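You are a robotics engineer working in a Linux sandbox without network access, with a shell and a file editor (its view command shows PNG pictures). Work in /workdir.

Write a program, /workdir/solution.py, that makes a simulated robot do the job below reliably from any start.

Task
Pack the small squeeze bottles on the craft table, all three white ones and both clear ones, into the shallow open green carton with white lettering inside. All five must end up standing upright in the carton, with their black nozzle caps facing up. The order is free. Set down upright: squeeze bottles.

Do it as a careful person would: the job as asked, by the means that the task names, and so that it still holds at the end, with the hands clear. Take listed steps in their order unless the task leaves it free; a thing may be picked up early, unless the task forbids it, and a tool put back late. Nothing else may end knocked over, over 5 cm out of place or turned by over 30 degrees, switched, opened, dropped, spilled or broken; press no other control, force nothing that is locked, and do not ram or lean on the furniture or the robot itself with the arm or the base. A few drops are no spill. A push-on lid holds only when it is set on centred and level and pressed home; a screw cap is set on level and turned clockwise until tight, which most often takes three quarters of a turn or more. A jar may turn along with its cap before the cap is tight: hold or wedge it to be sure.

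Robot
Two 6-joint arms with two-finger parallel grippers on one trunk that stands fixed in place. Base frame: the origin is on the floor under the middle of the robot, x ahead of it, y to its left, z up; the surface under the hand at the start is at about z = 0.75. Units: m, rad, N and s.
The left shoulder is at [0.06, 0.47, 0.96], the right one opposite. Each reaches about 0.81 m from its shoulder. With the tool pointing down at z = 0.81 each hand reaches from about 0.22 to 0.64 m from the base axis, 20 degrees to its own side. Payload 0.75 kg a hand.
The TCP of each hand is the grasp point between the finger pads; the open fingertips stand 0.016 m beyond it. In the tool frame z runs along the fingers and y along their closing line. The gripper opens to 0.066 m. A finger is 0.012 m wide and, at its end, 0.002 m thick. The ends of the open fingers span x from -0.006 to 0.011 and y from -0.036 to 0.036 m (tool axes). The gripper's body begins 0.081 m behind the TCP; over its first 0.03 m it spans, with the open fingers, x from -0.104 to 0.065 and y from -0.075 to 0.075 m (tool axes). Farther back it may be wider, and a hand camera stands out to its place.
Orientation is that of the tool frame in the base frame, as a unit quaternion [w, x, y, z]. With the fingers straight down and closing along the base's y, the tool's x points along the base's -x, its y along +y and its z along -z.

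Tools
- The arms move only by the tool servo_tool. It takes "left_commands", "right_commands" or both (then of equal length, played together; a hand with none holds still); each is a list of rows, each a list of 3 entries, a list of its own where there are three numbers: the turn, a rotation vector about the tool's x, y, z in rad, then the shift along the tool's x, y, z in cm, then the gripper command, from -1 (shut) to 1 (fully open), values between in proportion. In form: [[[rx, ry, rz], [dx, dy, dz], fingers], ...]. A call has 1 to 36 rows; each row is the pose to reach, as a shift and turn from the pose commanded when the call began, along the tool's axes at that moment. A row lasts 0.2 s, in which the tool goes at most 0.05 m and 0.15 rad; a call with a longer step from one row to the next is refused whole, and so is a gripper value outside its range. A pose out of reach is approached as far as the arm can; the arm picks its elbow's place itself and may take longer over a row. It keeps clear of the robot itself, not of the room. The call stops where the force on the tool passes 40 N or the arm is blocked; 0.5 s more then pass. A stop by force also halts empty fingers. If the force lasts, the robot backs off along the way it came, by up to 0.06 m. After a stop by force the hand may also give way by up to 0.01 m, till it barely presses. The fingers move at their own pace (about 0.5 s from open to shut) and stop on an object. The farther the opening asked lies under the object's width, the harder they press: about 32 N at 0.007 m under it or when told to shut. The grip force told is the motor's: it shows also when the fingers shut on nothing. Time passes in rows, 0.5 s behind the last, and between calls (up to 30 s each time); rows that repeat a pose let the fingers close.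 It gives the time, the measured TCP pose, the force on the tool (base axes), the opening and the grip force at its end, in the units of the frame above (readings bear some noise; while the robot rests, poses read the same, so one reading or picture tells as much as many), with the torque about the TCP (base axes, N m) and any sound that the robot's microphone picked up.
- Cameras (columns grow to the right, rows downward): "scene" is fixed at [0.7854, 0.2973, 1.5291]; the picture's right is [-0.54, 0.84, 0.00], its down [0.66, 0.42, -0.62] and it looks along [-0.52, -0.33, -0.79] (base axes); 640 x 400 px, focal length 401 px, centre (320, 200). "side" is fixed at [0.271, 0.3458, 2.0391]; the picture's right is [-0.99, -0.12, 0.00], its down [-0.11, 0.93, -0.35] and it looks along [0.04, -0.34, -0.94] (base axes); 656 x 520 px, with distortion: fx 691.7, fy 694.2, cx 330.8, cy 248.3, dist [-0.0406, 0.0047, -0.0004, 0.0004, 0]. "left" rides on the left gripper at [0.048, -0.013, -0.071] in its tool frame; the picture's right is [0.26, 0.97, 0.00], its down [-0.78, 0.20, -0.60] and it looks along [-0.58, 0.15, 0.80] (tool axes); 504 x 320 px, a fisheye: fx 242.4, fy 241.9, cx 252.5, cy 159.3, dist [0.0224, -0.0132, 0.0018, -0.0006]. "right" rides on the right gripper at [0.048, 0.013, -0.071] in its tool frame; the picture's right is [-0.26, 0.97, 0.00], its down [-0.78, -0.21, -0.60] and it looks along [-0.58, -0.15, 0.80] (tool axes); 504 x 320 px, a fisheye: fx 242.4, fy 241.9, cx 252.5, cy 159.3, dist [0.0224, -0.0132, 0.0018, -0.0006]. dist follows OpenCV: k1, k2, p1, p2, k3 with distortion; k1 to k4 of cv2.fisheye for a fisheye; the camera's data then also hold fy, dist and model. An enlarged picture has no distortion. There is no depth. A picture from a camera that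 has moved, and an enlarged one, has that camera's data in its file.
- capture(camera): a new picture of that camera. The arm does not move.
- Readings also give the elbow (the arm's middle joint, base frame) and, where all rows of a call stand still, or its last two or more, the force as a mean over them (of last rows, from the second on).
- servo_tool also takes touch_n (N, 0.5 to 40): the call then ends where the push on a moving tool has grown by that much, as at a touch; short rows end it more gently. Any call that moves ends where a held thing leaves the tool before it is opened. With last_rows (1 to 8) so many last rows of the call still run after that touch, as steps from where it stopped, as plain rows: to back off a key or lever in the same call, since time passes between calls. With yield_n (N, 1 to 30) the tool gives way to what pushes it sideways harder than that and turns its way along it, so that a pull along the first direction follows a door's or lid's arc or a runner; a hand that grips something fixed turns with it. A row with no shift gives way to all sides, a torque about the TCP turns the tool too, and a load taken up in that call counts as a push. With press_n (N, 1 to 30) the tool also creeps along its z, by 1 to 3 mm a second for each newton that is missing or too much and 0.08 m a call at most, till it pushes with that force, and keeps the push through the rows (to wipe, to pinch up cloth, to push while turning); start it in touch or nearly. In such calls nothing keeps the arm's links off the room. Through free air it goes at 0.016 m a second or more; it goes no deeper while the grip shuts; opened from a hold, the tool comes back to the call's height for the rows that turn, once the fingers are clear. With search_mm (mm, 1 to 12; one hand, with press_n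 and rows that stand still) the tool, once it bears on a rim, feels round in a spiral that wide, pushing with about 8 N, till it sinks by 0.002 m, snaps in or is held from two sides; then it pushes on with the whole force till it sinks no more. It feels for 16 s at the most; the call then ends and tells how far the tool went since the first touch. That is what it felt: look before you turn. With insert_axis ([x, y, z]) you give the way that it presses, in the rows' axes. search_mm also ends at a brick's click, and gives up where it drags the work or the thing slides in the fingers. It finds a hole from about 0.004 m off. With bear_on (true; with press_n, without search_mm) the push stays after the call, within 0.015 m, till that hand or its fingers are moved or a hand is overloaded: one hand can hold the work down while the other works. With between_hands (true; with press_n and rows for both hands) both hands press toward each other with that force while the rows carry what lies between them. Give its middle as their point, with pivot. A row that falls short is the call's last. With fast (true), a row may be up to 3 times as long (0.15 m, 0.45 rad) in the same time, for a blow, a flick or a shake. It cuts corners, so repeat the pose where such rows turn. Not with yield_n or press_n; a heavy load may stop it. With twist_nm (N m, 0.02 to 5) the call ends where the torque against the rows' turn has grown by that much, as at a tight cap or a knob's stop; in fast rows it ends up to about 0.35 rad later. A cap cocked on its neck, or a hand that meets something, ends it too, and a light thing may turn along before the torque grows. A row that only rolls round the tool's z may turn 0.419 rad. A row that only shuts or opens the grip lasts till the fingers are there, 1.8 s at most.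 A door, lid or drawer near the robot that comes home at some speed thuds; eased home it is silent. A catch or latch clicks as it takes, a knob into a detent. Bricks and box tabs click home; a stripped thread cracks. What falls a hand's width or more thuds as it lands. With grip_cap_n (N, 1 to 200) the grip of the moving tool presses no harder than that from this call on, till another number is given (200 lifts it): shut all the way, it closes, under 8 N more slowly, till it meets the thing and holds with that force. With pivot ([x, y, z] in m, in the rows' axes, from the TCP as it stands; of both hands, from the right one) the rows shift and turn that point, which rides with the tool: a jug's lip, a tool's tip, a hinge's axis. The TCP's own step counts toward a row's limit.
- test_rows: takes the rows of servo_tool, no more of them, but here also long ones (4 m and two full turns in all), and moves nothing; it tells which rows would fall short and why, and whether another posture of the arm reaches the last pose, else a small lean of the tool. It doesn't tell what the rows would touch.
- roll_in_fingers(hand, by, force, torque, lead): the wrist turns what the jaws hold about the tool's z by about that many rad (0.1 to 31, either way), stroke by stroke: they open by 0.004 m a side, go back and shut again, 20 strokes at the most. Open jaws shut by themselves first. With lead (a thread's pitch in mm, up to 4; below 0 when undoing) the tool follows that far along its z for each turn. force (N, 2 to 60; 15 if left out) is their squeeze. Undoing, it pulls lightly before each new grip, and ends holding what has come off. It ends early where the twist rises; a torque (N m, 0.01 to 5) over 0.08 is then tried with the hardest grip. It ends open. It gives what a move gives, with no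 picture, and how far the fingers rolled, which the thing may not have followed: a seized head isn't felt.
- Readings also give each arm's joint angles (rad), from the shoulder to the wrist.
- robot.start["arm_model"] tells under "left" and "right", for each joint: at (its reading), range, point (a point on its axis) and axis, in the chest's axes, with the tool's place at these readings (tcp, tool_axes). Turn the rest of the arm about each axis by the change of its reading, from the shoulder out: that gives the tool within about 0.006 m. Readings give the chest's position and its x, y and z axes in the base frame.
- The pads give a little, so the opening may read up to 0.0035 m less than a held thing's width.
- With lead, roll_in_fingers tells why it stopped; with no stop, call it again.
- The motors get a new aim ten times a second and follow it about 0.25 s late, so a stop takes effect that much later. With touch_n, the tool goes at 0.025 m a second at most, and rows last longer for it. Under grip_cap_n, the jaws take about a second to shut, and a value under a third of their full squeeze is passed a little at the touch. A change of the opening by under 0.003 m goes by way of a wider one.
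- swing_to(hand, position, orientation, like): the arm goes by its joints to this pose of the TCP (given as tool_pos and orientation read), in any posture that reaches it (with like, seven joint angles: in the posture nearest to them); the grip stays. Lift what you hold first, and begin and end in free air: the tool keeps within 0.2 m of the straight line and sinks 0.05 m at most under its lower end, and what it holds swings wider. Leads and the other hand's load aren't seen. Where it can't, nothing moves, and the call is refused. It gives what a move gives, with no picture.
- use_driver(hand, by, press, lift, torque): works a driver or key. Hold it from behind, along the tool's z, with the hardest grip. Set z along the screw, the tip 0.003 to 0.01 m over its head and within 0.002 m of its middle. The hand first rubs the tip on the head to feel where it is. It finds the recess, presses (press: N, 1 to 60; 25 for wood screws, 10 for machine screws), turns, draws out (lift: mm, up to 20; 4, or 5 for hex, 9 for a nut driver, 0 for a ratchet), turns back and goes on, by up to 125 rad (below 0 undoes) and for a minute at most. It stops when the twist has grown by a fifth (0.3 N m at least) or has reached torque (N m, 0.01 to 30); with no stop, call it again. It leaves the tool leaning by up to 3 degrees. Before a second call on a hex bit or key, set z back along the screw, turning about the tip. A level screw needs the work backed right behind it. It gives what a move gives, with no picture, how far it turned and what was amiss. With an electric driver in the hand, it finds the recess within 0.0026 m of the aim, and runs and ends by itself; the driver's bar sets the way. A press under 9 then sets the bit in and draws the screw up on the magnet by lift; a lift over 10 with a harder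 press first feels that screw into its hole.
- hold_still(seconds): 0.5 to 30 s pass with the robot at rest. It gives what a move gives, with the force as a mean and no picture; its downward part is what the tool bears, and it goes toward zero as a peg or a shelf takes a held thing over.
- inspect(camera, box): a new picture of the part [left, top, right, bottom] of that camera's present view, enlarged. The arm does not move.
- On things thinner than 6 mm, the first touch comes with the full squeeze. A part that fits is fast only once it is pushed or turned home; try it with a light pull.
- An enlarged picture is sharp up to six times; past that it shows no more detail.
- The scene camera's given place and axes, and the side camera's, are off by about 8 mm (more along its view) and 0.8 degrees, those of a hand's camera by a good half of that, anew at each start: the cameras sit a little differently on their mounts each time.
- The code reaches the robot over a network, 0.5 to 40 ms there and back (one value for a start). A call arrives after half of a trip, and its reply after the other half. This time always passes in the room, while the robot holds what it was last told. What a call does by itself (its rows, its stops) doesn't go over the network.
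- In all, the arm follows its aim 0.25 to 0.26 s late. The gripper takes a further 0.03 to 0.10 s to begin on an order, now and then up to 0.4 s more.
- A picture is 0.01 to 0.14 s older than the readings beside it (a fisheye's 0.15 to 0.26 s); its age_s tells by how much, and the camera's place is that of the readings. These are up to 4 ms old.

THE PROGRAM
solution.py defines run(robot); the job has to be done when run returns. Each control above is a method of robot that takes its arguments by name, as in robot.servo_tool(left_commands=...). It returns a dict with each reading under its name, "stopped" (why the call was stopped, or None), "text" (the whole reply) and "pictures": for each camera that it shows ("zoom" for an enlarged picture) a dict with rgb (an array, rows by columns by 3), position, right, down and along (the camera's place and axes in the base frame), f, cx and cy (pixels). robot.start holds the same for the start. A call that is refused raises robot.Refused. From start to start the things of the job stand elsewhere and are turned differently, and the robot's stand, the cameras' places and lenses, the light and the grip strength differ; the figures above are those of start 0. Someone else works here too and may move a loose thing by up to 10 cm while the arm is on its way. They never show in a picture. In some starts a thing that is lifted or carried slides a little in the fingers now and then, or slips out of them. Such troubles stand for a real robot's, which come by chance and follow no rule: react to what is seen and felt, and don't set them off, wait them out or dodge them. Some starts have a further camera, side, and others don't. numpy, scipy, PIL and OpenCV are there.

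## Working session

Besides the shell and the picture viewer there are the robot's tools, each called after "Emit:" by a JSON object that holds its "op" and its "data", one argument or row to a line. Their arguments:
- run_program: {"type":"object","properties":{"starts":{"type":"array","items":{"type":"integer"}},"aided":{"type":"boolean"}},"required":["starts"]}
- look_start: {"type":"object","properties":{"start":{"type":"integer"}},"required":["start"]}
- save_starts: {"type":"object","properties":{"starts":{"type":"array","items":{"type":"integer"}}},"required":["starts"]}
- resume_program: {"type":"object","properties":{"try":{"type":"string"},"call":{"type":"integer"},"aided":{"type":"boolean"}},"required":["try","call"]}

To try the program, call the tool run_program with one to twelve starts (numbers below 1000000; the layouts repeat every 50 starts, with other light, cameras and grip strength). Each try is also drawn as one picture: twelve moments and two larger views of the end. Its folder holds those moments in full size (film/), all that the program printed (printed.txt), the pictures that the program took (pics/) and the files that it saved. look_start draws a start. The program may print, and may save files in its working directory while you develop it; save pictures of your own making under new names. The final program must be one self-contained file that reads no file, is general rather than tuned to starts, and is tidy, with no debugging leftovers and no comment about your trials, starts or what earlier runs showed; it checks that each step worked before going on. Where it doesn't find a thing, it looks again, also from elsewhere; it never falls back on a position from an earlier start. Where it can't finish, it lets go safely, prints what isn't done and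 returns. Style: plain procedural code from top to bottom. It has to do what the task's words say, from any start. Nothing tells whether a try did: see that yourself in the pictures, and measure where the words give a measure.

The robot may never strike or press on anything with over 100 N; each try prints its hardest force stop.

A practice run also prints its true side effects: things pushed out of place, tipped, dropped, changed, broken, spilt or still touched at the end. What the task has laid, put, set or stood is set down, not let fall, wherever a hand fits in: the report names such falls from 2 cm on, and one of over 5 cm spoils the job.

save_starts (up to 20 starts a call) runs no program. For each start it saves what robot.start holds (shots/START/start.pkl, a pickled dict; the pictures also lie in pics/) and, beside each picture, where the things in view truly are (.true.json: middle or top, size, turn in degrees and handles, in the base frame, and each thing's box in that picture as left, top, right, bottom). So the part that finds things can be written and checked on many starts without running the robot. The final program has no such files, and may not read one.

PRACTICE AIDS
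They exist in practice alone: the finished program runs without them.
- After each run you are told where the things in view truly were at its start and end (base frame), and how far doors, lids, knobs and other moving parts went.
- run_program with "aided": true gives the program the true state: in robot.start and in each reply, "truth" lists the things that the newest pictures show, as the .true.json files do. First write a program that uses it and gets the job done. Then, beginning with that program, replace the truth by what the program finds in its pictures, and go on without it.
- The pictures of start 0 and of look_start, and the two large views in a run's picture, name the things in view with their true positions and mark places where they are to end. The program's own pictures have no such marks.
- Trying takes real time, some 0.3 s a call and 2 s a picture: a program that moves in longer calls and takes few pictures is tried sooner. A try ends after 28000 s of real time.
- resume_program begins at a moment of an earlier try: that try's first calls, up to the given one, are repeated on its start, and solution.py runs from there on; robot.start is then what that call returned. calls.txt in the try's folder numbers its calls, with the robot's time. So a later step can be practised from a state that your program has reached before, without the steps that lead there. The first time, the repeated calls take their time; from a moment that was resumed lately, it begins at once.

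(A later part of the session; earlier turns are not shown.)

View /workdir/m0.png

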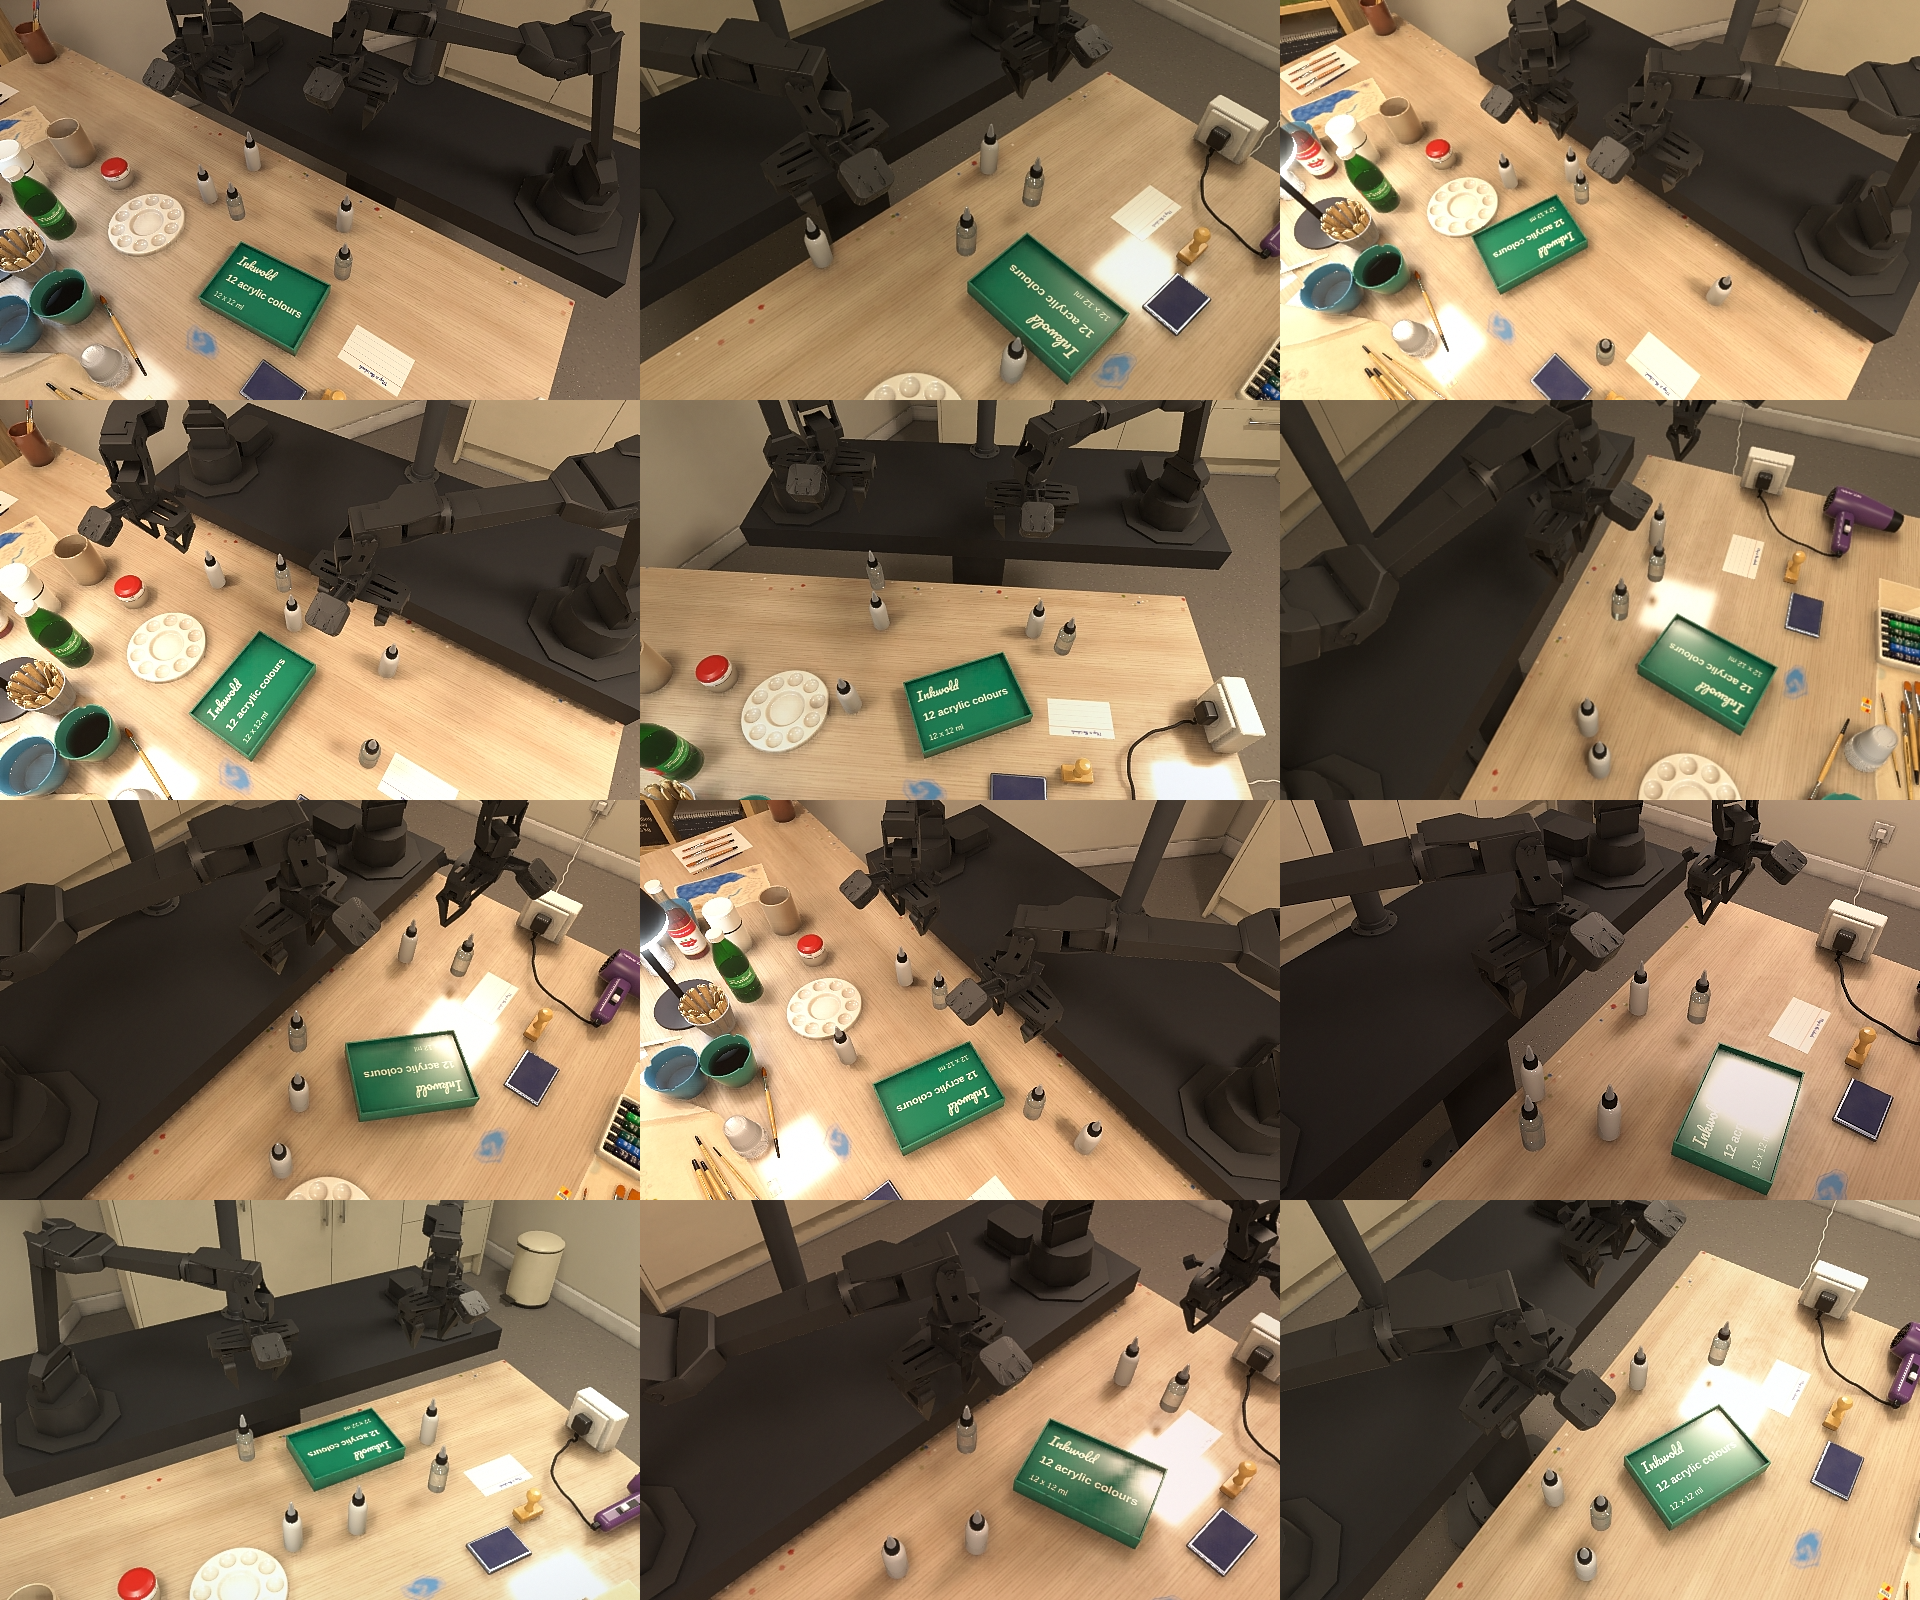

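```bash
cd /workdir; python3 -c "
import pickle,numpy as np
from PIL import Image
S=[pickle.load(open(f'shots/{n}/start.pkl','rb')) for n in range(20)]
ims=[s['pictures']['side']['rgb'] for s in S]
print([i.shape for i in ims])
for s in S: print(s['pictures']['side']['position'],s['pictures']['side']['f'],s['pictures']['left']['f'],s['pictures']['left']['cx'],s['pictures']['left']['cy'],s['pictures']['left']['dist'],s['pictures']['left']['rgb'].shape)
ims=[np.array(Image.fromarray(i).resize((656,520))) for i in ims[1:7]]
Image.fromarray(np.vstack([np.hstack(ims[i*3:i*3+3]) for i in range(2)])).save('m1.png')
ims=[np.array(Image.fromarray(s['pictures'][c]['rgb']).resize((504,320))) for s in S[1:7] for c in ('left','right')]
Image.fromarray(np.vstack([np.hstack(ims[i*4:i*4+4]) for i in range(3)])).save('m2.png')
"
```

```text
[(520, 656, 3), (520, 656, 3), (520, 656, 3), (520, 656, 3), (520, 656, 3), (520, 656, 3), (520, 656, 3), (520, 656, 3), (520, 656, 3), (520, 656, 3), (520, 656, 3), (520, 656, 3), (520, 656, 3), (520, 656, 3), (520, 656, 3), (520, 656, 3), (520, 656, 3), (520, 656, 3), (520, 656, 3), (520, 656, 3)]
[0.271  0.3458 2.0391] 691.7 242.4 252.5 159.3 [ 0.0224 -0.0132  0.0018 -0.0006] (320, 504, 3)
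[0.0818 0.0556 1.7265] 589.5 242.4 252.5 159.3 [ 0.0224 -0.0132  0.0018 -0.0006] (320, 504, 3)
[-0.0424  0.121   2.0154] 691.7 242.4 252.5 159.3 [ 0.0224 -0.0132  0.0018 -0.0006] (320, 504, 3)
[0.0358 0.0886 2.0417] 691.7 242.4 252.5 159.3 [ 0.0224 -0.0132  0.0018 -0.0006] (320, 504, 3)
[-0.1136  0.0435  2.0145] 691.7 242.4 252.5 159.3 [ 0.0224 -0.0132  0.0018 -0.0006] (320, 504, 3)
[ 0.1337 -0.0989  2.0703] 691.7 242.4 252.5 159.3 [ 0.0224 -0.0132  0.0018 -0.0006] (320, 504, 3)
[-0.0071 -0.0471  1.6713] 575.0 242.4 252.5 159.3 [ 0.0224 -0.0132  0.0018 -0.0006] (320, 504, 3)
[0.0717 0.022  1.7213] 605.8 242.4 252.5 159.3 [ 0.0224 -0.0132  0.0018 -0.0006] (320, 504, 3)
[-0.0608  0.1545  2.0248] 691.7 242.4 252.5 159.3 [ 0.0224 -0.0132  0.0018 -0.0006] (320, 504, 3)
[0.1383 0.0294 1.7158] 573.6 242.4 252.5 159.3 [ 0.0224 -0.0132  0.0018 -0.0006] (320, 504, 3)
[ 0.0148 -0.003   1.7291] 615.3 242.4 252.5 159.3 [ 0.0224 -0.0132  0.0018 -0.0006] (320, 504, 3)
[0.6485 0.3473 1.9847] 691.7 242.4 252.5 159.3 [ 0.0224 -0.0132  0.0018 -0.0006] (320, 504, 3)
[ 0.6261 -0.102   2.052 ] 691.7 242.4 252.5 159.3 [ 0.0224 -0.0132  0.0018 -0.0006] (320, 504, 3)
[-0.0032  0.2139  2.0305] 691.7 242.4 252.5 159.3 [ 0.0224 -0.0132  0.0018 -0.0006] (320, 504, 3)
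[0.041  0.0953 2.0925] 691.7 242.4 252.5 159.3 [ 0.0224 -0.0132  0.0018 -0.0006] (320, 504, 3)
[0.1217 0.1824 1.7074] 687.9 242.4 252.5 159.3 [ 0.0224 -0.0132  0.0018 -0.0006] (320, 504, 3)
[0.3862 0.1195 1.7657] 499.3 242.4 252.5 159.3 [ 0.0224 -0.0132  0.0018 -0.0006] (320, 504, 3)
[0.6731 0.1061 1.7009] 604.0 242.4 252.5 159.3 [ 0.0224 -0.0132  0.0018 -0.0006] (320, 504, 3)
[0.129  0.0693 1.7171] 607.3 242.4 252.5 159.3 [ 0.0224 -0.0132  0.0018 -0.0006] (320, 504, 3)
[0.1896 0.1517 1.6786] 640.7 242.4 252.5 159.3 [ 0.0224 -0.0132  0.0018 -0.0006] (320, 504, 3)
```

View /workdir/m1.png

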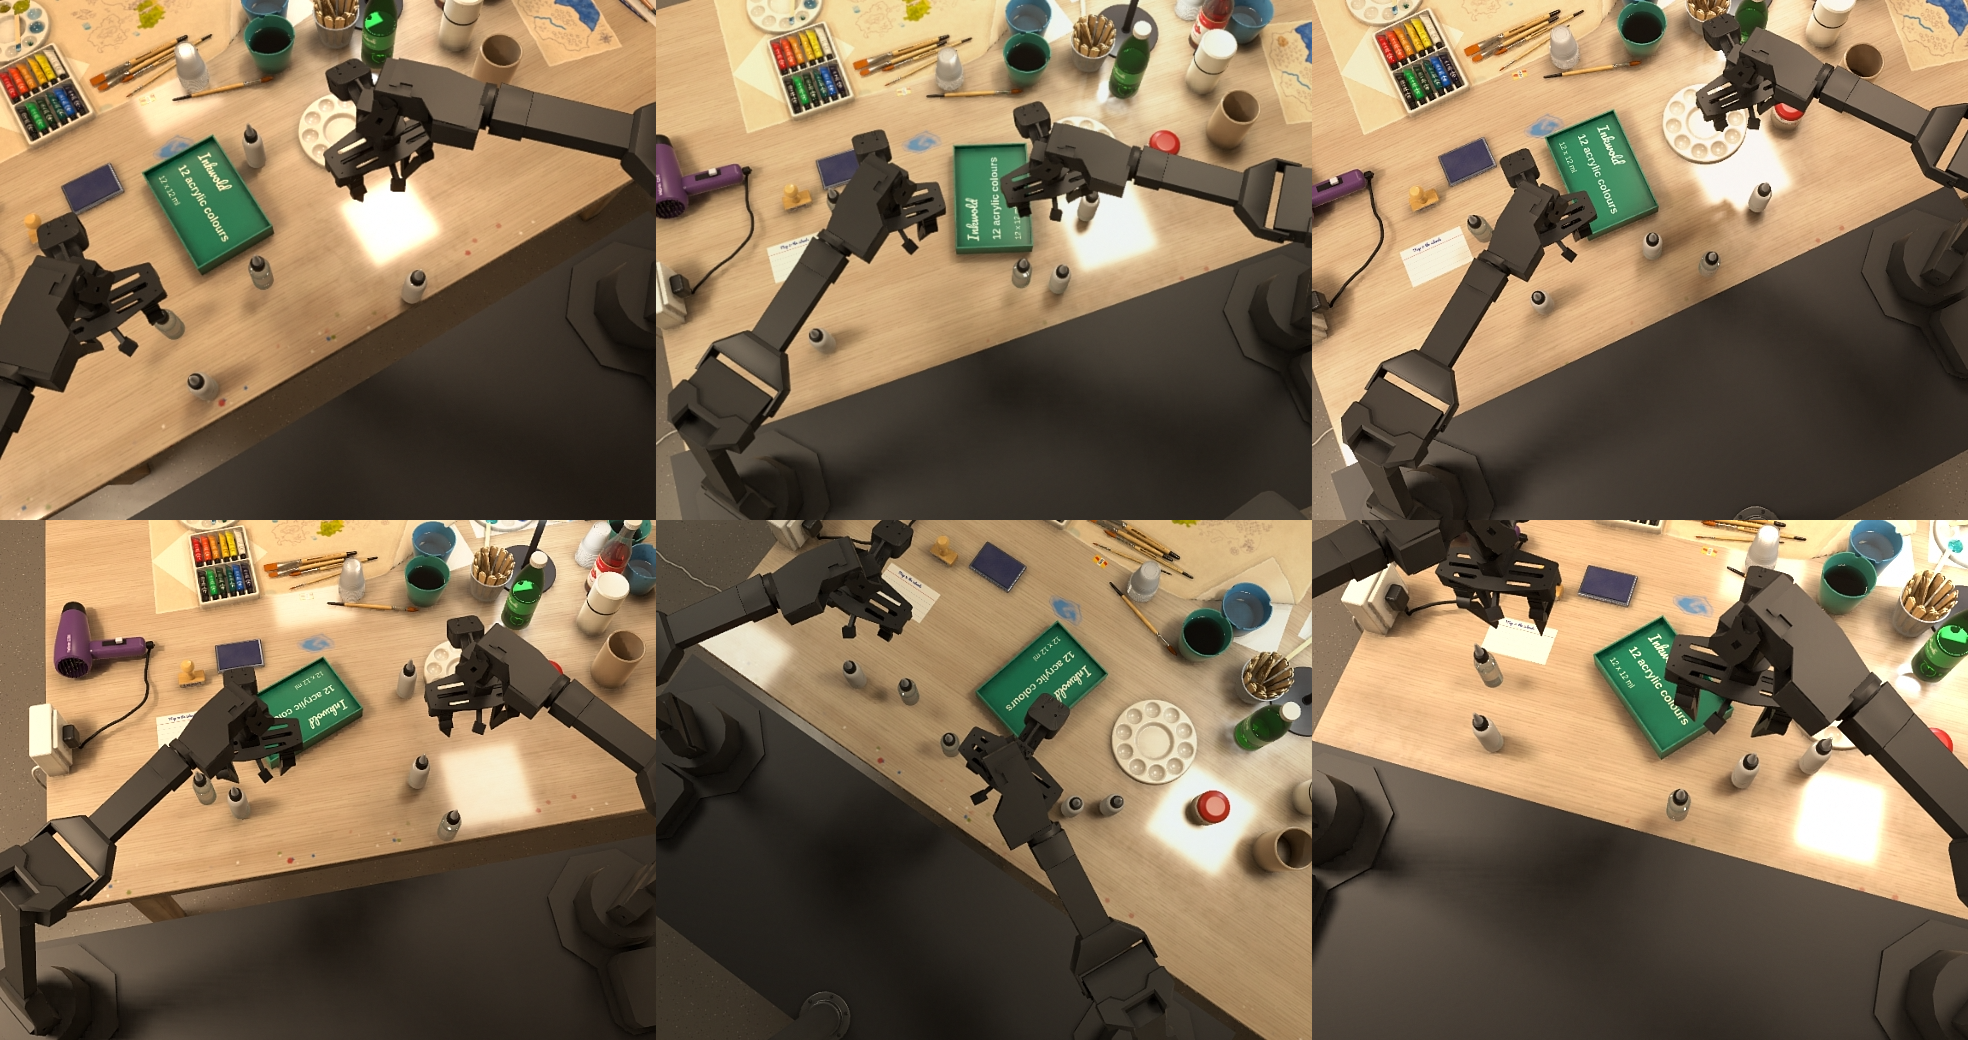

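View /workdir/m2.png

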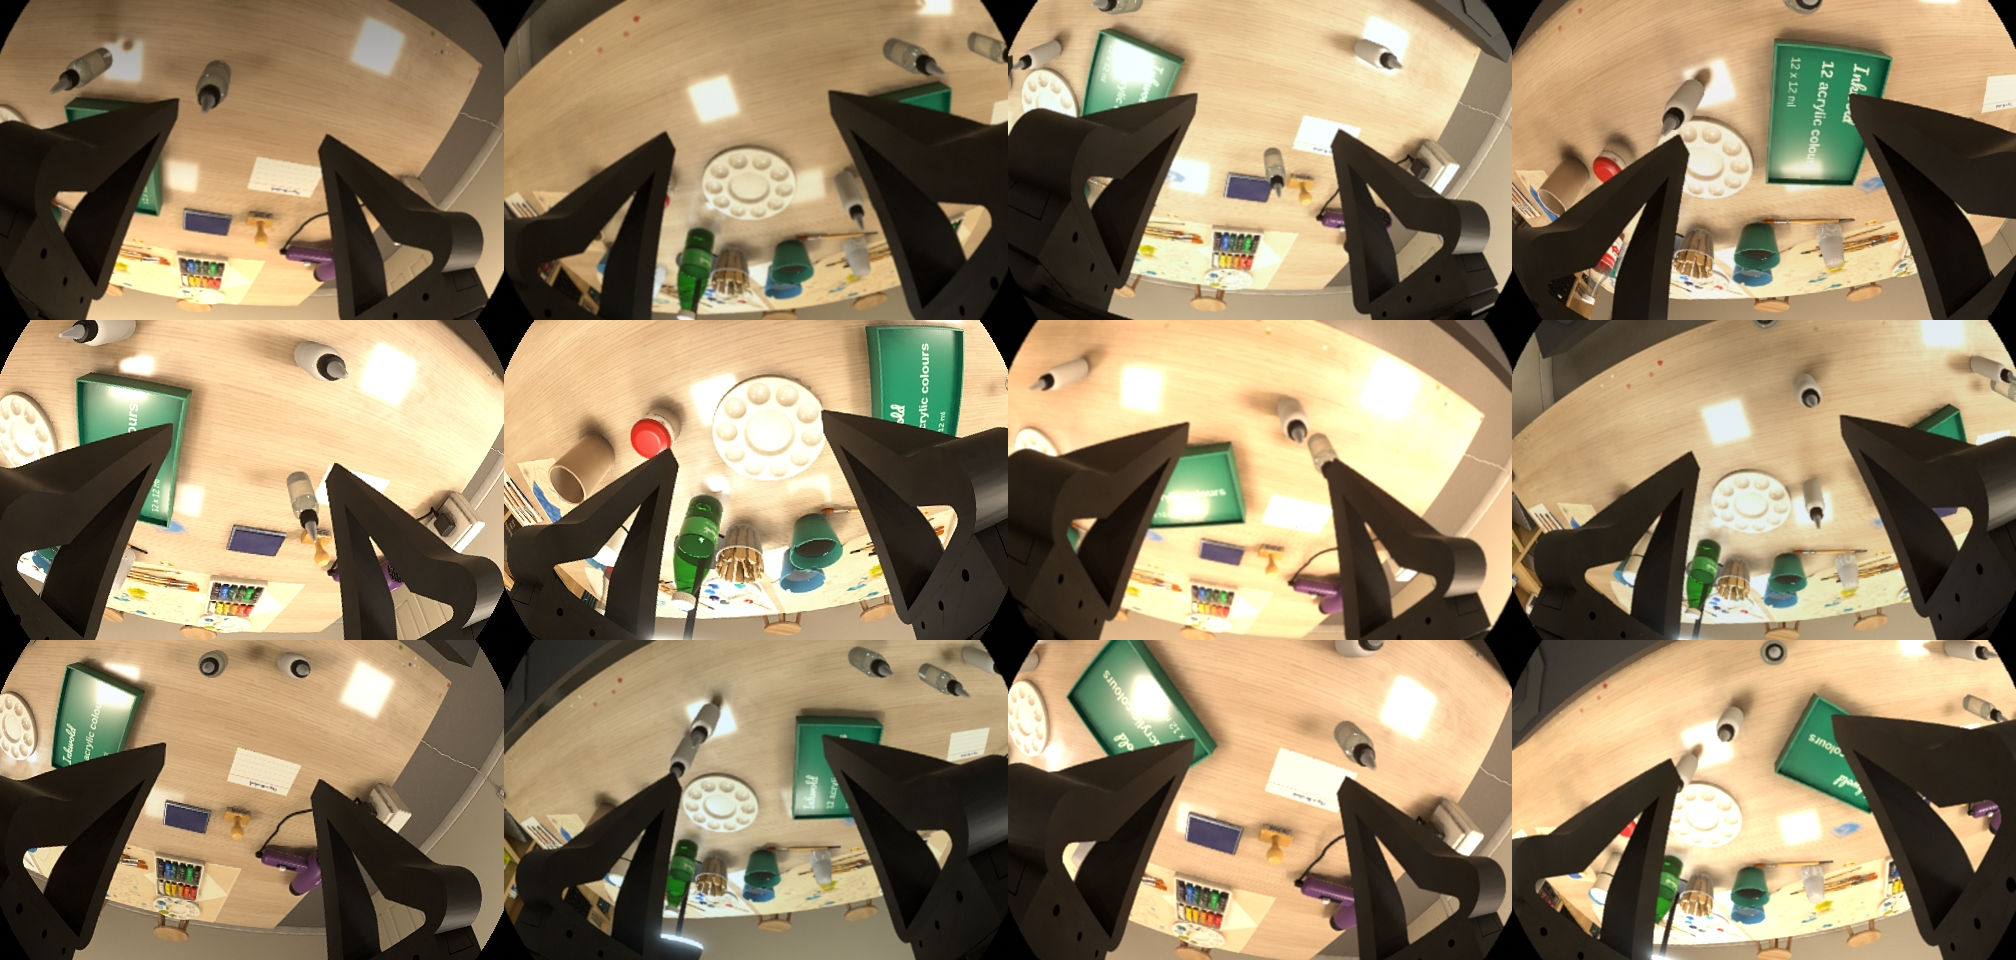

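```bash
cd /workdir; mkdir -p dev; cat > dev/base.py <<'E'
import pickle
import numpy as np
from scipy.spatial.transform import Rotation as Rot
np.set_printoptions(precision=4, suppress=True, linewidth=160)
LOG=[]
CMD={}
SH={'left':np.array([0.06,0.47,0.96]),'right':np.array([0.06,-0.47,0.96])}
def pose(r,h):
    w,x,y,z=r[h+'_orientation']
    return np.array(r[h+'_tool_pos']),Rot.from_quat([x,y,z,w]).as_matrix()
def trot(yaw,t):
    z=np.array([np.sin(t)*np.cos(yaw),np.sin(t)*np.sin(yaw),-np.cos(t)]);y=np.array([-np.sin(yaw),np.cos(yaw),0])
    return np.column_stack([np.cross(y,z),y,z])
def rows(h,p,R,g,step=0.03,turn=0.12,hold=0):
    p0,R0=CMD[h]
    d=R0.T@(np.array(p)-p0);rv=Rot.from_matrix(R0.T@R).as_rotvec()
    n=max(1,int(np.ceil(max(np.linalg.norm(d)/step,np.linalg.norm(rv)/turn))))
    return [[list(rv*min(i,n)/n),list(100*d*min(i,n)/n),g] for i in range(1,n+1+hold)]
def move(robot,h,p,R,g=1,step=0.03,turn=0.12,hold=0,**kw):
    r=robot.servo_tool(**{h+'_commands':rows(h,p,R,g,step,turn,hold)},**kw)
    CMD[h]=(np.array(p),R)
    q,Q=pose(r,h)
    print(h,'t',r['time'],'cmd',np.array(p),'err mm',1000*(q-p),'deg',np.degrees(Rot.from_matrix(Q@R.T).as_rotvec()),'F',r[h+'_wrist_force'],'w',r[h+'_gripper_width'],r[h+'_grasp_force'],r['stopped'],list(r['pictures']))
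    LOG.append(r)
    return r
def init(robot):
    for h in SH: CMD[h]=pose(robot.start,h)
    LOG.append(robot.start)
def save():
    pickle.dump(LOG,open('log.pkl','wb'))
def rad(h,p): return np.arctan2(p[1]-SH[h][1],p[0]-SH[h][0])
E
cat dev/base.py > solution.py; cat >> solution.py <<'E'
def run(robot):
    init(robot)
    T=robot.start['truth']
    print(type(T), str(T)[:600])
    r=move(robot,'left',[0.30,0.50,1.10],trot(0,0))
    print(r['text'][:1500])
    r=move(robot,'right',[0.30,-0.50,1.10],trot(0,0))
    r=robot.capture(camera='scene');LOG.append(r);print(r['text'][:600]);print(r.keys())
    r=robot.inspect(camera='scene',box=[180,120,380,300]);LOG.append(r);print(r['text'][:600])
    print({a:(b if a!='rgb' else b.shape) for a,b in r['pictures']['zoom'].items()})
    for h,p,t in [('left',[0.414,0.125,0.98],0),('left',[0.414,0.125,0.92],0),('left',[0.414,0.125,0.92],0.5),('left',[0.50,0.05,0.92],0.5),('left',[0.55,0.0,0.92],0.6),('left',[0.30,0.3,0.92],0.3)]:
        r=move(robot,h,p,trot(rad(h,p),t))
    r=robot.inspect(camera='left',box=[126,0,378,160]);LOG.append(r)
    print({a:(b if a!='rgb' else b.shape) for a,b in r['pictures']['zoom'].items()})
    r=move(robot,'left',[0.30,0.50,1.10],trot(0,0))
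    for h,p,t in [('right',[0.42,-0.159,0.98],0),('right',[0.42,-0.159,0.92],0),('right',[0.42,-0.159,0.92],0.5),('right',[0.50,-0.05,0.92],0.5),('right',[0.55,0.0,0.92],0.6),('right',[0.30,-0.3,0.92],0.3)]:
        r=move(robot,h,p,trot(rad(h,p),t))
    r=move(robot,'right',[0.30,-0.50,1.10],trot(0,0))
    print(robot.test_rows(left_commands=rows('left',[0.65,0,0.81],trot(-0.6,0),1))['text'])
    save()
E
```

```text
(no output)
```

Emit:
{"op": "run_program", "data": {
  "starts": [0],
  "aided": true
}}

```text
start 0: the program ran to its end; ended at 35 s after 20 calls; force stops 0; side effects: none; picture: runs/002_start0/film.png
truly, at the start (base frame, m): white squeeze bottle middle [0.418, -0.248, 0.794], turned -172.0 degrees; green paint carton middle [0.548, 0.026, 0.768], turned 95.0 degrees; clear squeeze bottle middle [0.414, 0.125, 0.794], turned -29.0 degrees; white squeeze bottle middle [0.277, -0.226, 0.794], turned 92.0 degrees; white squeeze bottle middle [0.31, 0.067, 0.794], turned 116.0 degrees; clear squeeze bottle middle [0.42, -0.159, 0.794], turned 145.0 degrees; nozzle cap middle [0.418, -0.248, 0.85], turned -172.0 degrees; nozzle cap middle [0.42, -0.159, 0.85], turned 145.0 degrees; nozzle cap middle [0.31, 0.067, 0.85], turned 116.0 degrees; nozzle cap middle [0.277, -0.226, 0.85], turned 92.0 degrees; nozzle cap middle [0.414, 0.125, 0.85], turned -29.0 degrees; spare palette middle [0.555, -0.315, 0.756], turned 180.0 degrees; dial middle [0.5, -0.47, 0.798], turned to 0.0 degrees (shut 0.0, open 355.0); kitchen timer middle [0.5, -0.47, 0.767], turned -90.0 degrees; bottle cap middle [0.673, -0.464, 0.945], turned 170.0 degrees; green soda bottle middle [0.673, -0.464, 0.849], turned 170.0 degrees
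truly, at the end (base frame, m): white squeeze bottle middle [0.418, -0.248, 0.794], turned -172.0 degrees; green paint carton middle [0.548, 0.026, 0.768], turned 95.0 degrees; clear squeeze bottle middle [0.414, 0.125, 0.794], turned -29.0 degrees; white squeeze bottle middle [0.277, -0.226, 0.794], turned 92.0 degrees; white squeeze bottle middle [0.31, 0.067, 0.794], turned 116.0 degrees; clear squeeze bottle middle [0.42, -0.159, 0.794], turned 145.0 degrees; dial middle [0.5, -0.47, 0.798], turned to 0.0 degrees (shut 0.0, open 355.0); nozzle cap middle [0.277, -0.226, 0.85], turned 92.0 degrees; nozzle cap middle [0.418, -0.248, 0.85], turned -172.0 degrees; kitchen timer middle [0.5, -0.47, 0.767], turned -90.0 degrees; stoneware jar middle [0.505, -0.62, 0.802], turned -180.0 degrees; bottle cap middle [0.673, -0.464, 0.945], turned 170.0 degrees; mug lid middle [0.633, -0.626, 0.88], turned -180.0 degrees; nozzle cap middle [0.42, -0.159, 0.85], turned 145.0 degrees
truly, parts that move: dial turns from 0 (shut) to 355 (open) degrees: 0 at the start, 0 to 0 on the way, 0 at the end
([0.7854, 0.2973, 1.5291]), 'right': array([-0.5361,  0.8442,  0.    ]), 'down': array([ 0.6643,  0.4219, -0.617 ]), 'along': array([-0.5209, -0.3308, -0.787 ]), 'f': 891.0, 'cx': 408.9, 'cy': 177.8, 'age_s': 0.106, 'rgb': (400, 640, 3)}
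left t 9.8 cmd [0.414 0.125 0.98 ] err mm [-0.9  2.5  3.8] deg [-0.511  -0.0396  0.5744] F [-13.3, 13.5, -5.8] w 0.0661 0.1 None []
left t 10.8 cmd [0.414 0.125 0.92 ] err mm [ 1.5 -0.8  8.5] deg [-0.8096 -0.1656  0.2126] F [2.8, -1.7, 6.3] w 0.0661 0.1 None []
left t 12.3 cmd [0.414 0.125 0.92 ] err mm [ 0.6  0.8 -8.4] deg [0.9175 1.3127 0.0904] F [11.6, -11.1, -1.9] w 0.0661 0.1 None []
left t 13.6 cmd [0.5  0.05 0.92] err mm [-3.3  0.1  3.5] deg [-0.4379 -0.0283 -0.3184] F [-14.4, 13.5, -2.1] w 0.0661 0.1 None []
left t 14.7 cmd [0.55 0.   0.92] err mm [-2.2  0.4  2.6] deg [-0.2778  0.3562 -0.2242] F [-20.8, 18.8, -3.7] w 0.0661 0.1 None []
left t 18.1 cmd [0.3  0.3  0.92] err mm [ 1.6 -4.3 -0.5] deg [-0.6561 -0.0031 -0.2454] F [9.5, -8.0, -2.6] w 0.0661 0.0 None []
{'position': array([0.2402, 0.3249, 0.9727]), 'right': array([ 0.3629,  0.928 , -0.085 ]), 'down': array([ 0.5801, -0.1536,  0.8   ]), 'along': array([ 0.7293, -0.3395, -0.594 ]), 'f': 371.3, 'cx': 253.1, 'cy': 411.1, 'age_s': 0.205, 'rgb': (504, 504, 3)}
left t 20.4 cmd [0.3 0.5 1.1] err mm [-1.  -0.5 -3.6] deg [-1.375   0.     -0.3438] F [-8.1, -1.6, -8.4] w 0.0661 0.1 None []
right t 23.6 cmd [ 0.42  -0.159  0.98 ] err mm [ 0.1 -1.4  2.8] deg [ 0.2272 -0.2821 -0.4755] F [-12.7, -12.4, -6.1] w 0.0659 0.1 None []
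right t 24.6 cmd [ 0.42  -0.159  0.92 ] err mm [1.7 0.2 8.4] deg [ 0.3746 -0.3496 -0.2209] F [2.7, 0.8, 5.6] w 0.0659 0.1 None []
right t 26.1 cmd [ 0.42  -0.159  0.92 ] err mm [-0.4  0.4 -9.6] deg [-1.0284  0.9934 -0.0339] F [12.4, 10.8, -2.5] w 0.0659 0.0 None []
right t 27.6 cmd [ 0.5  -0.05  0.92] err mm [-0.6 -3.3  3. ] deg [ 0.2895 -0.0266 -0.1259] F [-14.0, -14.0, -2.1] w 0.0659 0.1 None []
right t 28.8 cmd [0.55 0.   0.92] err mm [ 1.  -1.9  2.9] deg [-0.0376  0.1479 -0.1582] F [-19.1, -19.3, -2.3] w 0.0659 0.1 None []
right t 32.2 cmd [ 0.3  -0.3   0.92] err mm [ 1.9  3.4 -1.6] deg [0.276  0.0129 0.275 ] F [9.5, 7.6, -2.8] w 0.0659 0.0 None []
right t 34.5 cmd [ 0.3 -0.5  1.1] err mm [-1.7  2.1 -2.5] deg [ 1.0313 -0.4584  0.1146] F [-7.2, 2.2, -8.1] w 0.0659 0.2 None []
left hand would fall short: row 17, 18, 19, 20, 21, 22, 23 (row 17: the arm is stretched; short by 0.015 m and 0.017 rad; no clear posture reaches the last pose from here)
```

```bash
cd /workdir/runs/002_start0; ls -R . | head -60; head -c 4500 printed.txt; cat calls.txt | cut -c1-200 | head -8
```

```text
.:
calls.txt
film
film.png
log.pkl
pics
printed.txt
solution.py

./film:
00_0s.png
01_6s.png
02_6s.png
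03_6s.png
04_12s.png
05_18s.png
06_18s.png
07_24s.png
08_29s.png
09_34s.png
10_34s.png
11_35s.png

./pics:
000_left.json
000_left.png
000_right.json
000_right.png
000_scene.json
000_scene.png
000_side.json
000_side.png
004_scene.json
004_scene.png
005_zoom.json
005_zoom.png
014_zoom.json
014_zoom.png
<class 'list'> [{'name': 'white squeeze bottle', 'centre': [0.418, -0.248, 0.794], 'size': [0.036, 0.036, 0.088], 'yaw': -172.0, 'tilt': 0, 'foot_top_z': [0.75, 0.838]}, {'name': 'green paint carton', 'centre': [0.548, 0.026, 0.768], 'size': [0.218, 0.147, 0.036], 'yaw': 95.0, 'tilt': 0, 'foot_top_z': [0.75, 0.786]}, {'name': 'clear squeeze bottle', 'centre': [0.414, 0.125, 0.794], 'size': [0.036, 0.036, 0.088], 'yaw': -29.0, 'tilt': 0, 'foot_top_z': [0.75, 0.838]}, {'name': 'white squeeze bottle', 'centre': [0.277, -0.226, 0.794], 'size': [0.036, 0.036, 0.088], 'yaw': 92.0, 'tilt': 0, 'foot_top_z': [0.75, 0
left t 3.7 cmd [0.3 0.5 1.1] err mm [-0.7  0.4 -4.8] deg [-1.0313  0.5729  0.    ] F [-5.1, -1.5, -8.1] w 0.0661 0.1 None []
time: 3.7
left_tool_pos: [0.2993, 0.5004, 1.0952]
left_orientation: [-0.005, 0.0, 1.0, -0.009]
left_wrist_force: [-5.1, -1.5, -8.1]
left_wrist_torque: [0.13, -0.43, 0.05]
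left_gripper_width: 0.0661
left_grasp_force: 0.1
left_joint angles: [-0.14, -0.374, 0.0, 1.831, 0.017, 1.698, -0.14]
left_elbow: [0.0037, 0.4623, 1.2595]
right_tool_pos: [0.3679, -0.1988, 1.0318]
right_orientation: [-0.004, -0.001, 1.0, -0.004]
right_wrist_force: [-2.4, -2.3, -3.1]
right_wrist_torque: [0.29, -0.24, 0.03]
right_gripper_width: 0.0659
right_grasp_force: 0.1
right_joint angles: [0.723, 0.183, 0.0, 1.431, 0.0, 1.541, 0.719]
right_elbow: [0.1438, -0.3948, 1.2436]
left joints allow a turn about the tool's z of: [2.793, -3.142]
chest position: [0.0002, -0.0001, 0.9601]
chest axes: [[1.0, 0.0, 0.0], [0.0, 1.0, 0.0], [0.0, 0.0, 1.0]]
right t 6.5 cmd [ 0.3 -0.5  1.1] err mm [ 2.  -0.2 -5. ] deg [0.6875 0.2292 0.    ] F [7.7, -0.3, 0.6] w 0.0659 0.1 None []
taken
dict_keys(['stopped', 'text', 'taken', 'truth', 'pictures'])
2.22 times; it has an f, cx and cy of its own
{'position': array([0.7854, 0.2973, 1.5291]), 'right': array([-0.5361,  0.8442,  0.    ]), 'down': array([ 0.6643,  0.4219, -0.617 ]), 'along': array([-0.5209, -0.3308, -0.787 ]), 'f': 891.0, 'cx': 408.9, 'cy': 177.8, 'age_s': 0.106, 'rgb': (400, 640, 3)}
left t 9.8 cmd [0.414 0.125 0.98 ] err mm [-0.9  2.5  3.8] deg [-0.511  -0.0396  0.5744] F [-13.3, 13.5, -5.8] w 0.0661 0.1 None []
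left t 10.8 cmd [0.414 0.125 0.92 ] err mm [ 1.5 -0.8  8.5] deg [-0.8096 -0.1656  0.2126] F [2.8, -1.7, 6.3] w 0.0661 0.1 None []
left t 12.3 cmd [0.414 0.125 0.92 ] err mm [ 0.6  0.8 -8.4] deg [0.9175 1.3127 0.0904] F [11.6, -11.1, -1.9] w 0.0661 0.1 None []
left t 13.6 cmd [0.5  0.05 0.92] err mm [-3.3  0.1  3.5] deg [-0.4379 -0.0283 -0.3184] F [-14.4, 13.5, -2.1] w 0.0661 0.1 None []
left t 14.7 cmd [0.55 0.   0.92] err mm [-2.2  0.4  2.6] deg [-0.2778  0.3562 -0.2242] F [-20.8, 18.8, -3.7] w 0.0661 0.1 None []
left t 18.1 cmd [0.3  0.3  0.92] err mm [ 1.6 -4.3 -0.5] deg [-0.6561 -0.0031 -0.2454] F [9.5, -8.0, -2.6] w 0.0661 0.0 None []
{'position': array([0.2402, 0.3249, 0.9727]), 'right': array([ 0.3629,  0.928 , -0.085 ]), 'down': array([ 0.5801, -0.1536,  0.8   ]), 'along': array([ 0.7293, -0.3395, -0.594 ]), 'f': 371.3, 'cx': 253.1, 'cy': 411.1, 'age_s': 0.205, 'rgb': (504, 504, 3)}
left t 20.4 cmd [0.3 0.5 1.1] err mm [-1.  -0.5 -3.6] deg [-1.375   0.     -0.3438] F [-8.1, -1.6, -8.4] w 0.0661 0.1 None []
right t 23.6 cmd [ 0.42  -0.159  0.98 ] err mm [ 0.1 -1.4  2.8] deg [ 0.2272 -0.2821 -0.4755] F [-12.7, -12.4, -6.1] w 0.0659 0.1 None []
right t 24.6 cmd [ 0.42  -0.159  0.92 ] err mm [1.7 0.2 8.4] deg [ 0.3746 -0.3496 -0.2209] F [2.7, 0.8, 5.6] w 0.0659 0.1 None []
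right t 26.1 cmd [ 0.42  -0.159  0.92 ] err mm [-0.4  0.4 -9.6] deg [-1.0284  0.9934 -0.0339] F [12.4, 10.8, -2.5] w 0.0659 0.0 None []
right t 27.6 cmd [ 0.5  -0.05  0.92] err mm [-0.6 -3.3  3. ] deg [ 0.2895 -0.0266 -0.1259] F [-14.0, -14.0, -2.1] w 0.0659 0.1 None []
right t 28.8 cmd [0.55 0.   0.92] err mm [ 1.  -1.9  2.9] deg [-0.0376  0.1479 -0.1582] F [-19.1, -19.3, -2.3] w 0.0659 0.1 None []
right t 32.2 cmd [ 0.3  -0.3   0.92] err mm [ 1.9  3.4 -1.6] deg [0.276  0.0129 0.275 ] F [9.5, 7.6, -2.8] w 0.0659 0.0 None []
right t 34.5 cmd [ 0.3 -0.5  1.1] err mm [-1.7  2.1 -2.5] deg [ 1.0313 -0.4584  0.1146] F [-7.2, 2.2, -8.1] w 0.0659 0.2 None []
left hand would fall short: row 17, 18, 19, 20, 21, 22, 23 (row 17: the arm is stretched; short by 0.015 m and 0.017 rad; no clear posture reaches the last pose from here)
1 3.7 s servo_tool
2 6.5 s servo_tool
3 6.5 s capture
4 6.5 s inspect
5 9.8 s servo_tool
6 10.8 s servo_tool
7 12.3 s servo_tool
8 13.6 s servo_tool
```

View /workdir/runs/002_start0/film.png

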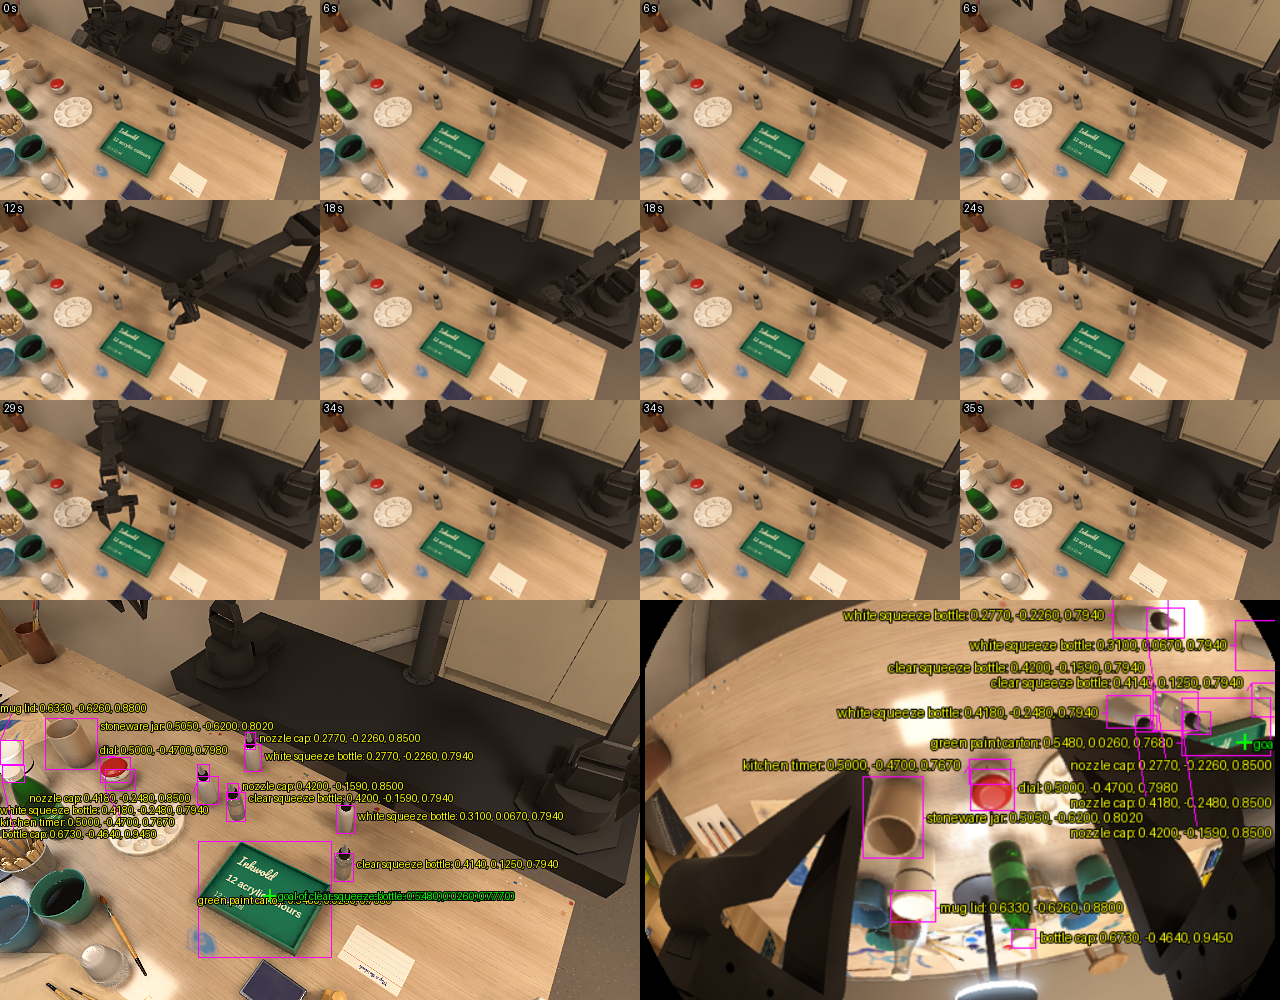

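```bash
cd /workdir; cat dev/base.py > solution.py; cat >> solution.py <<'E'
def proj(c,p):
    d=np.array(p)-c['position'];z=d@c['along']
    return np.array([c['cx']+c['f']*(d@c['right'])/z,c['cy']+c['f']*(d@c['down'])/z])
def zoom(robot,p,half,cam='scene'):
    u,v=proj(robot.start['pictures'][cam],p)
    r=robot.inspect(camera=cam,box=[int(max(0,u-half*1.6)),int(max(0,v-half)),int(min(640,u+half*1.6)),int(min(400,v+half))]);LOG.append(r)
def cap(robot,c):
    r=robot.capture(camera=c);LOG.append(r)
def run(robot):
    init(robot)
    T=robot.start['truth']
    B=[np.array(t['centre']) for t in T if 'squeeze' in t['name']]
    C=[np.array(t['centre']) for t in T if 'carton' in t['name']][0]
    zoom(robot,pose(robot.start,'right')[0]+[0,0,0.05],70)
    r=move(robot,'left',[0.30,0.50,1.10],trot(0,0))
    r=move(robot,'right',[0.30,-0.50,1.10],trot(0,0))
    cap(robot,'scene')
    for b in B: zoom(robot,b+[0,0,0.02],34)
    zoom(robot,C,80)
    for h in SH:
        bs=[b for b in B if (b[1]>0.0)==(h=='left')]
        for b in bs[:2]:
            d=np.linalg.norm((b-SH[h])[:2])
            for t in ([0,0.45] if d<0.56 else [0.5]):
                R=trot(rad(h,b),t)
                for z in (0.97,0.90):
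                    move(robot,h,[b[0],b[1],z],R); cap(robot,h)
                move(robot,h,[b[0],b[1],0.97],R)
        move(robot,h,[C[0]-0.04,C[1],0.97],trot(rad(h,C),0.45)); cap(robot,h)
        for g in (0.3,-0.3,-1):
            move(robot,h,*CMD[h],g=g,hold=3); cap(robot,h)
        r=move(robot,h,[0.30,0.50*np.sign(SH[h][1]),1.10],trot(0,0))
    save()
E
```

```text
(no output)
```

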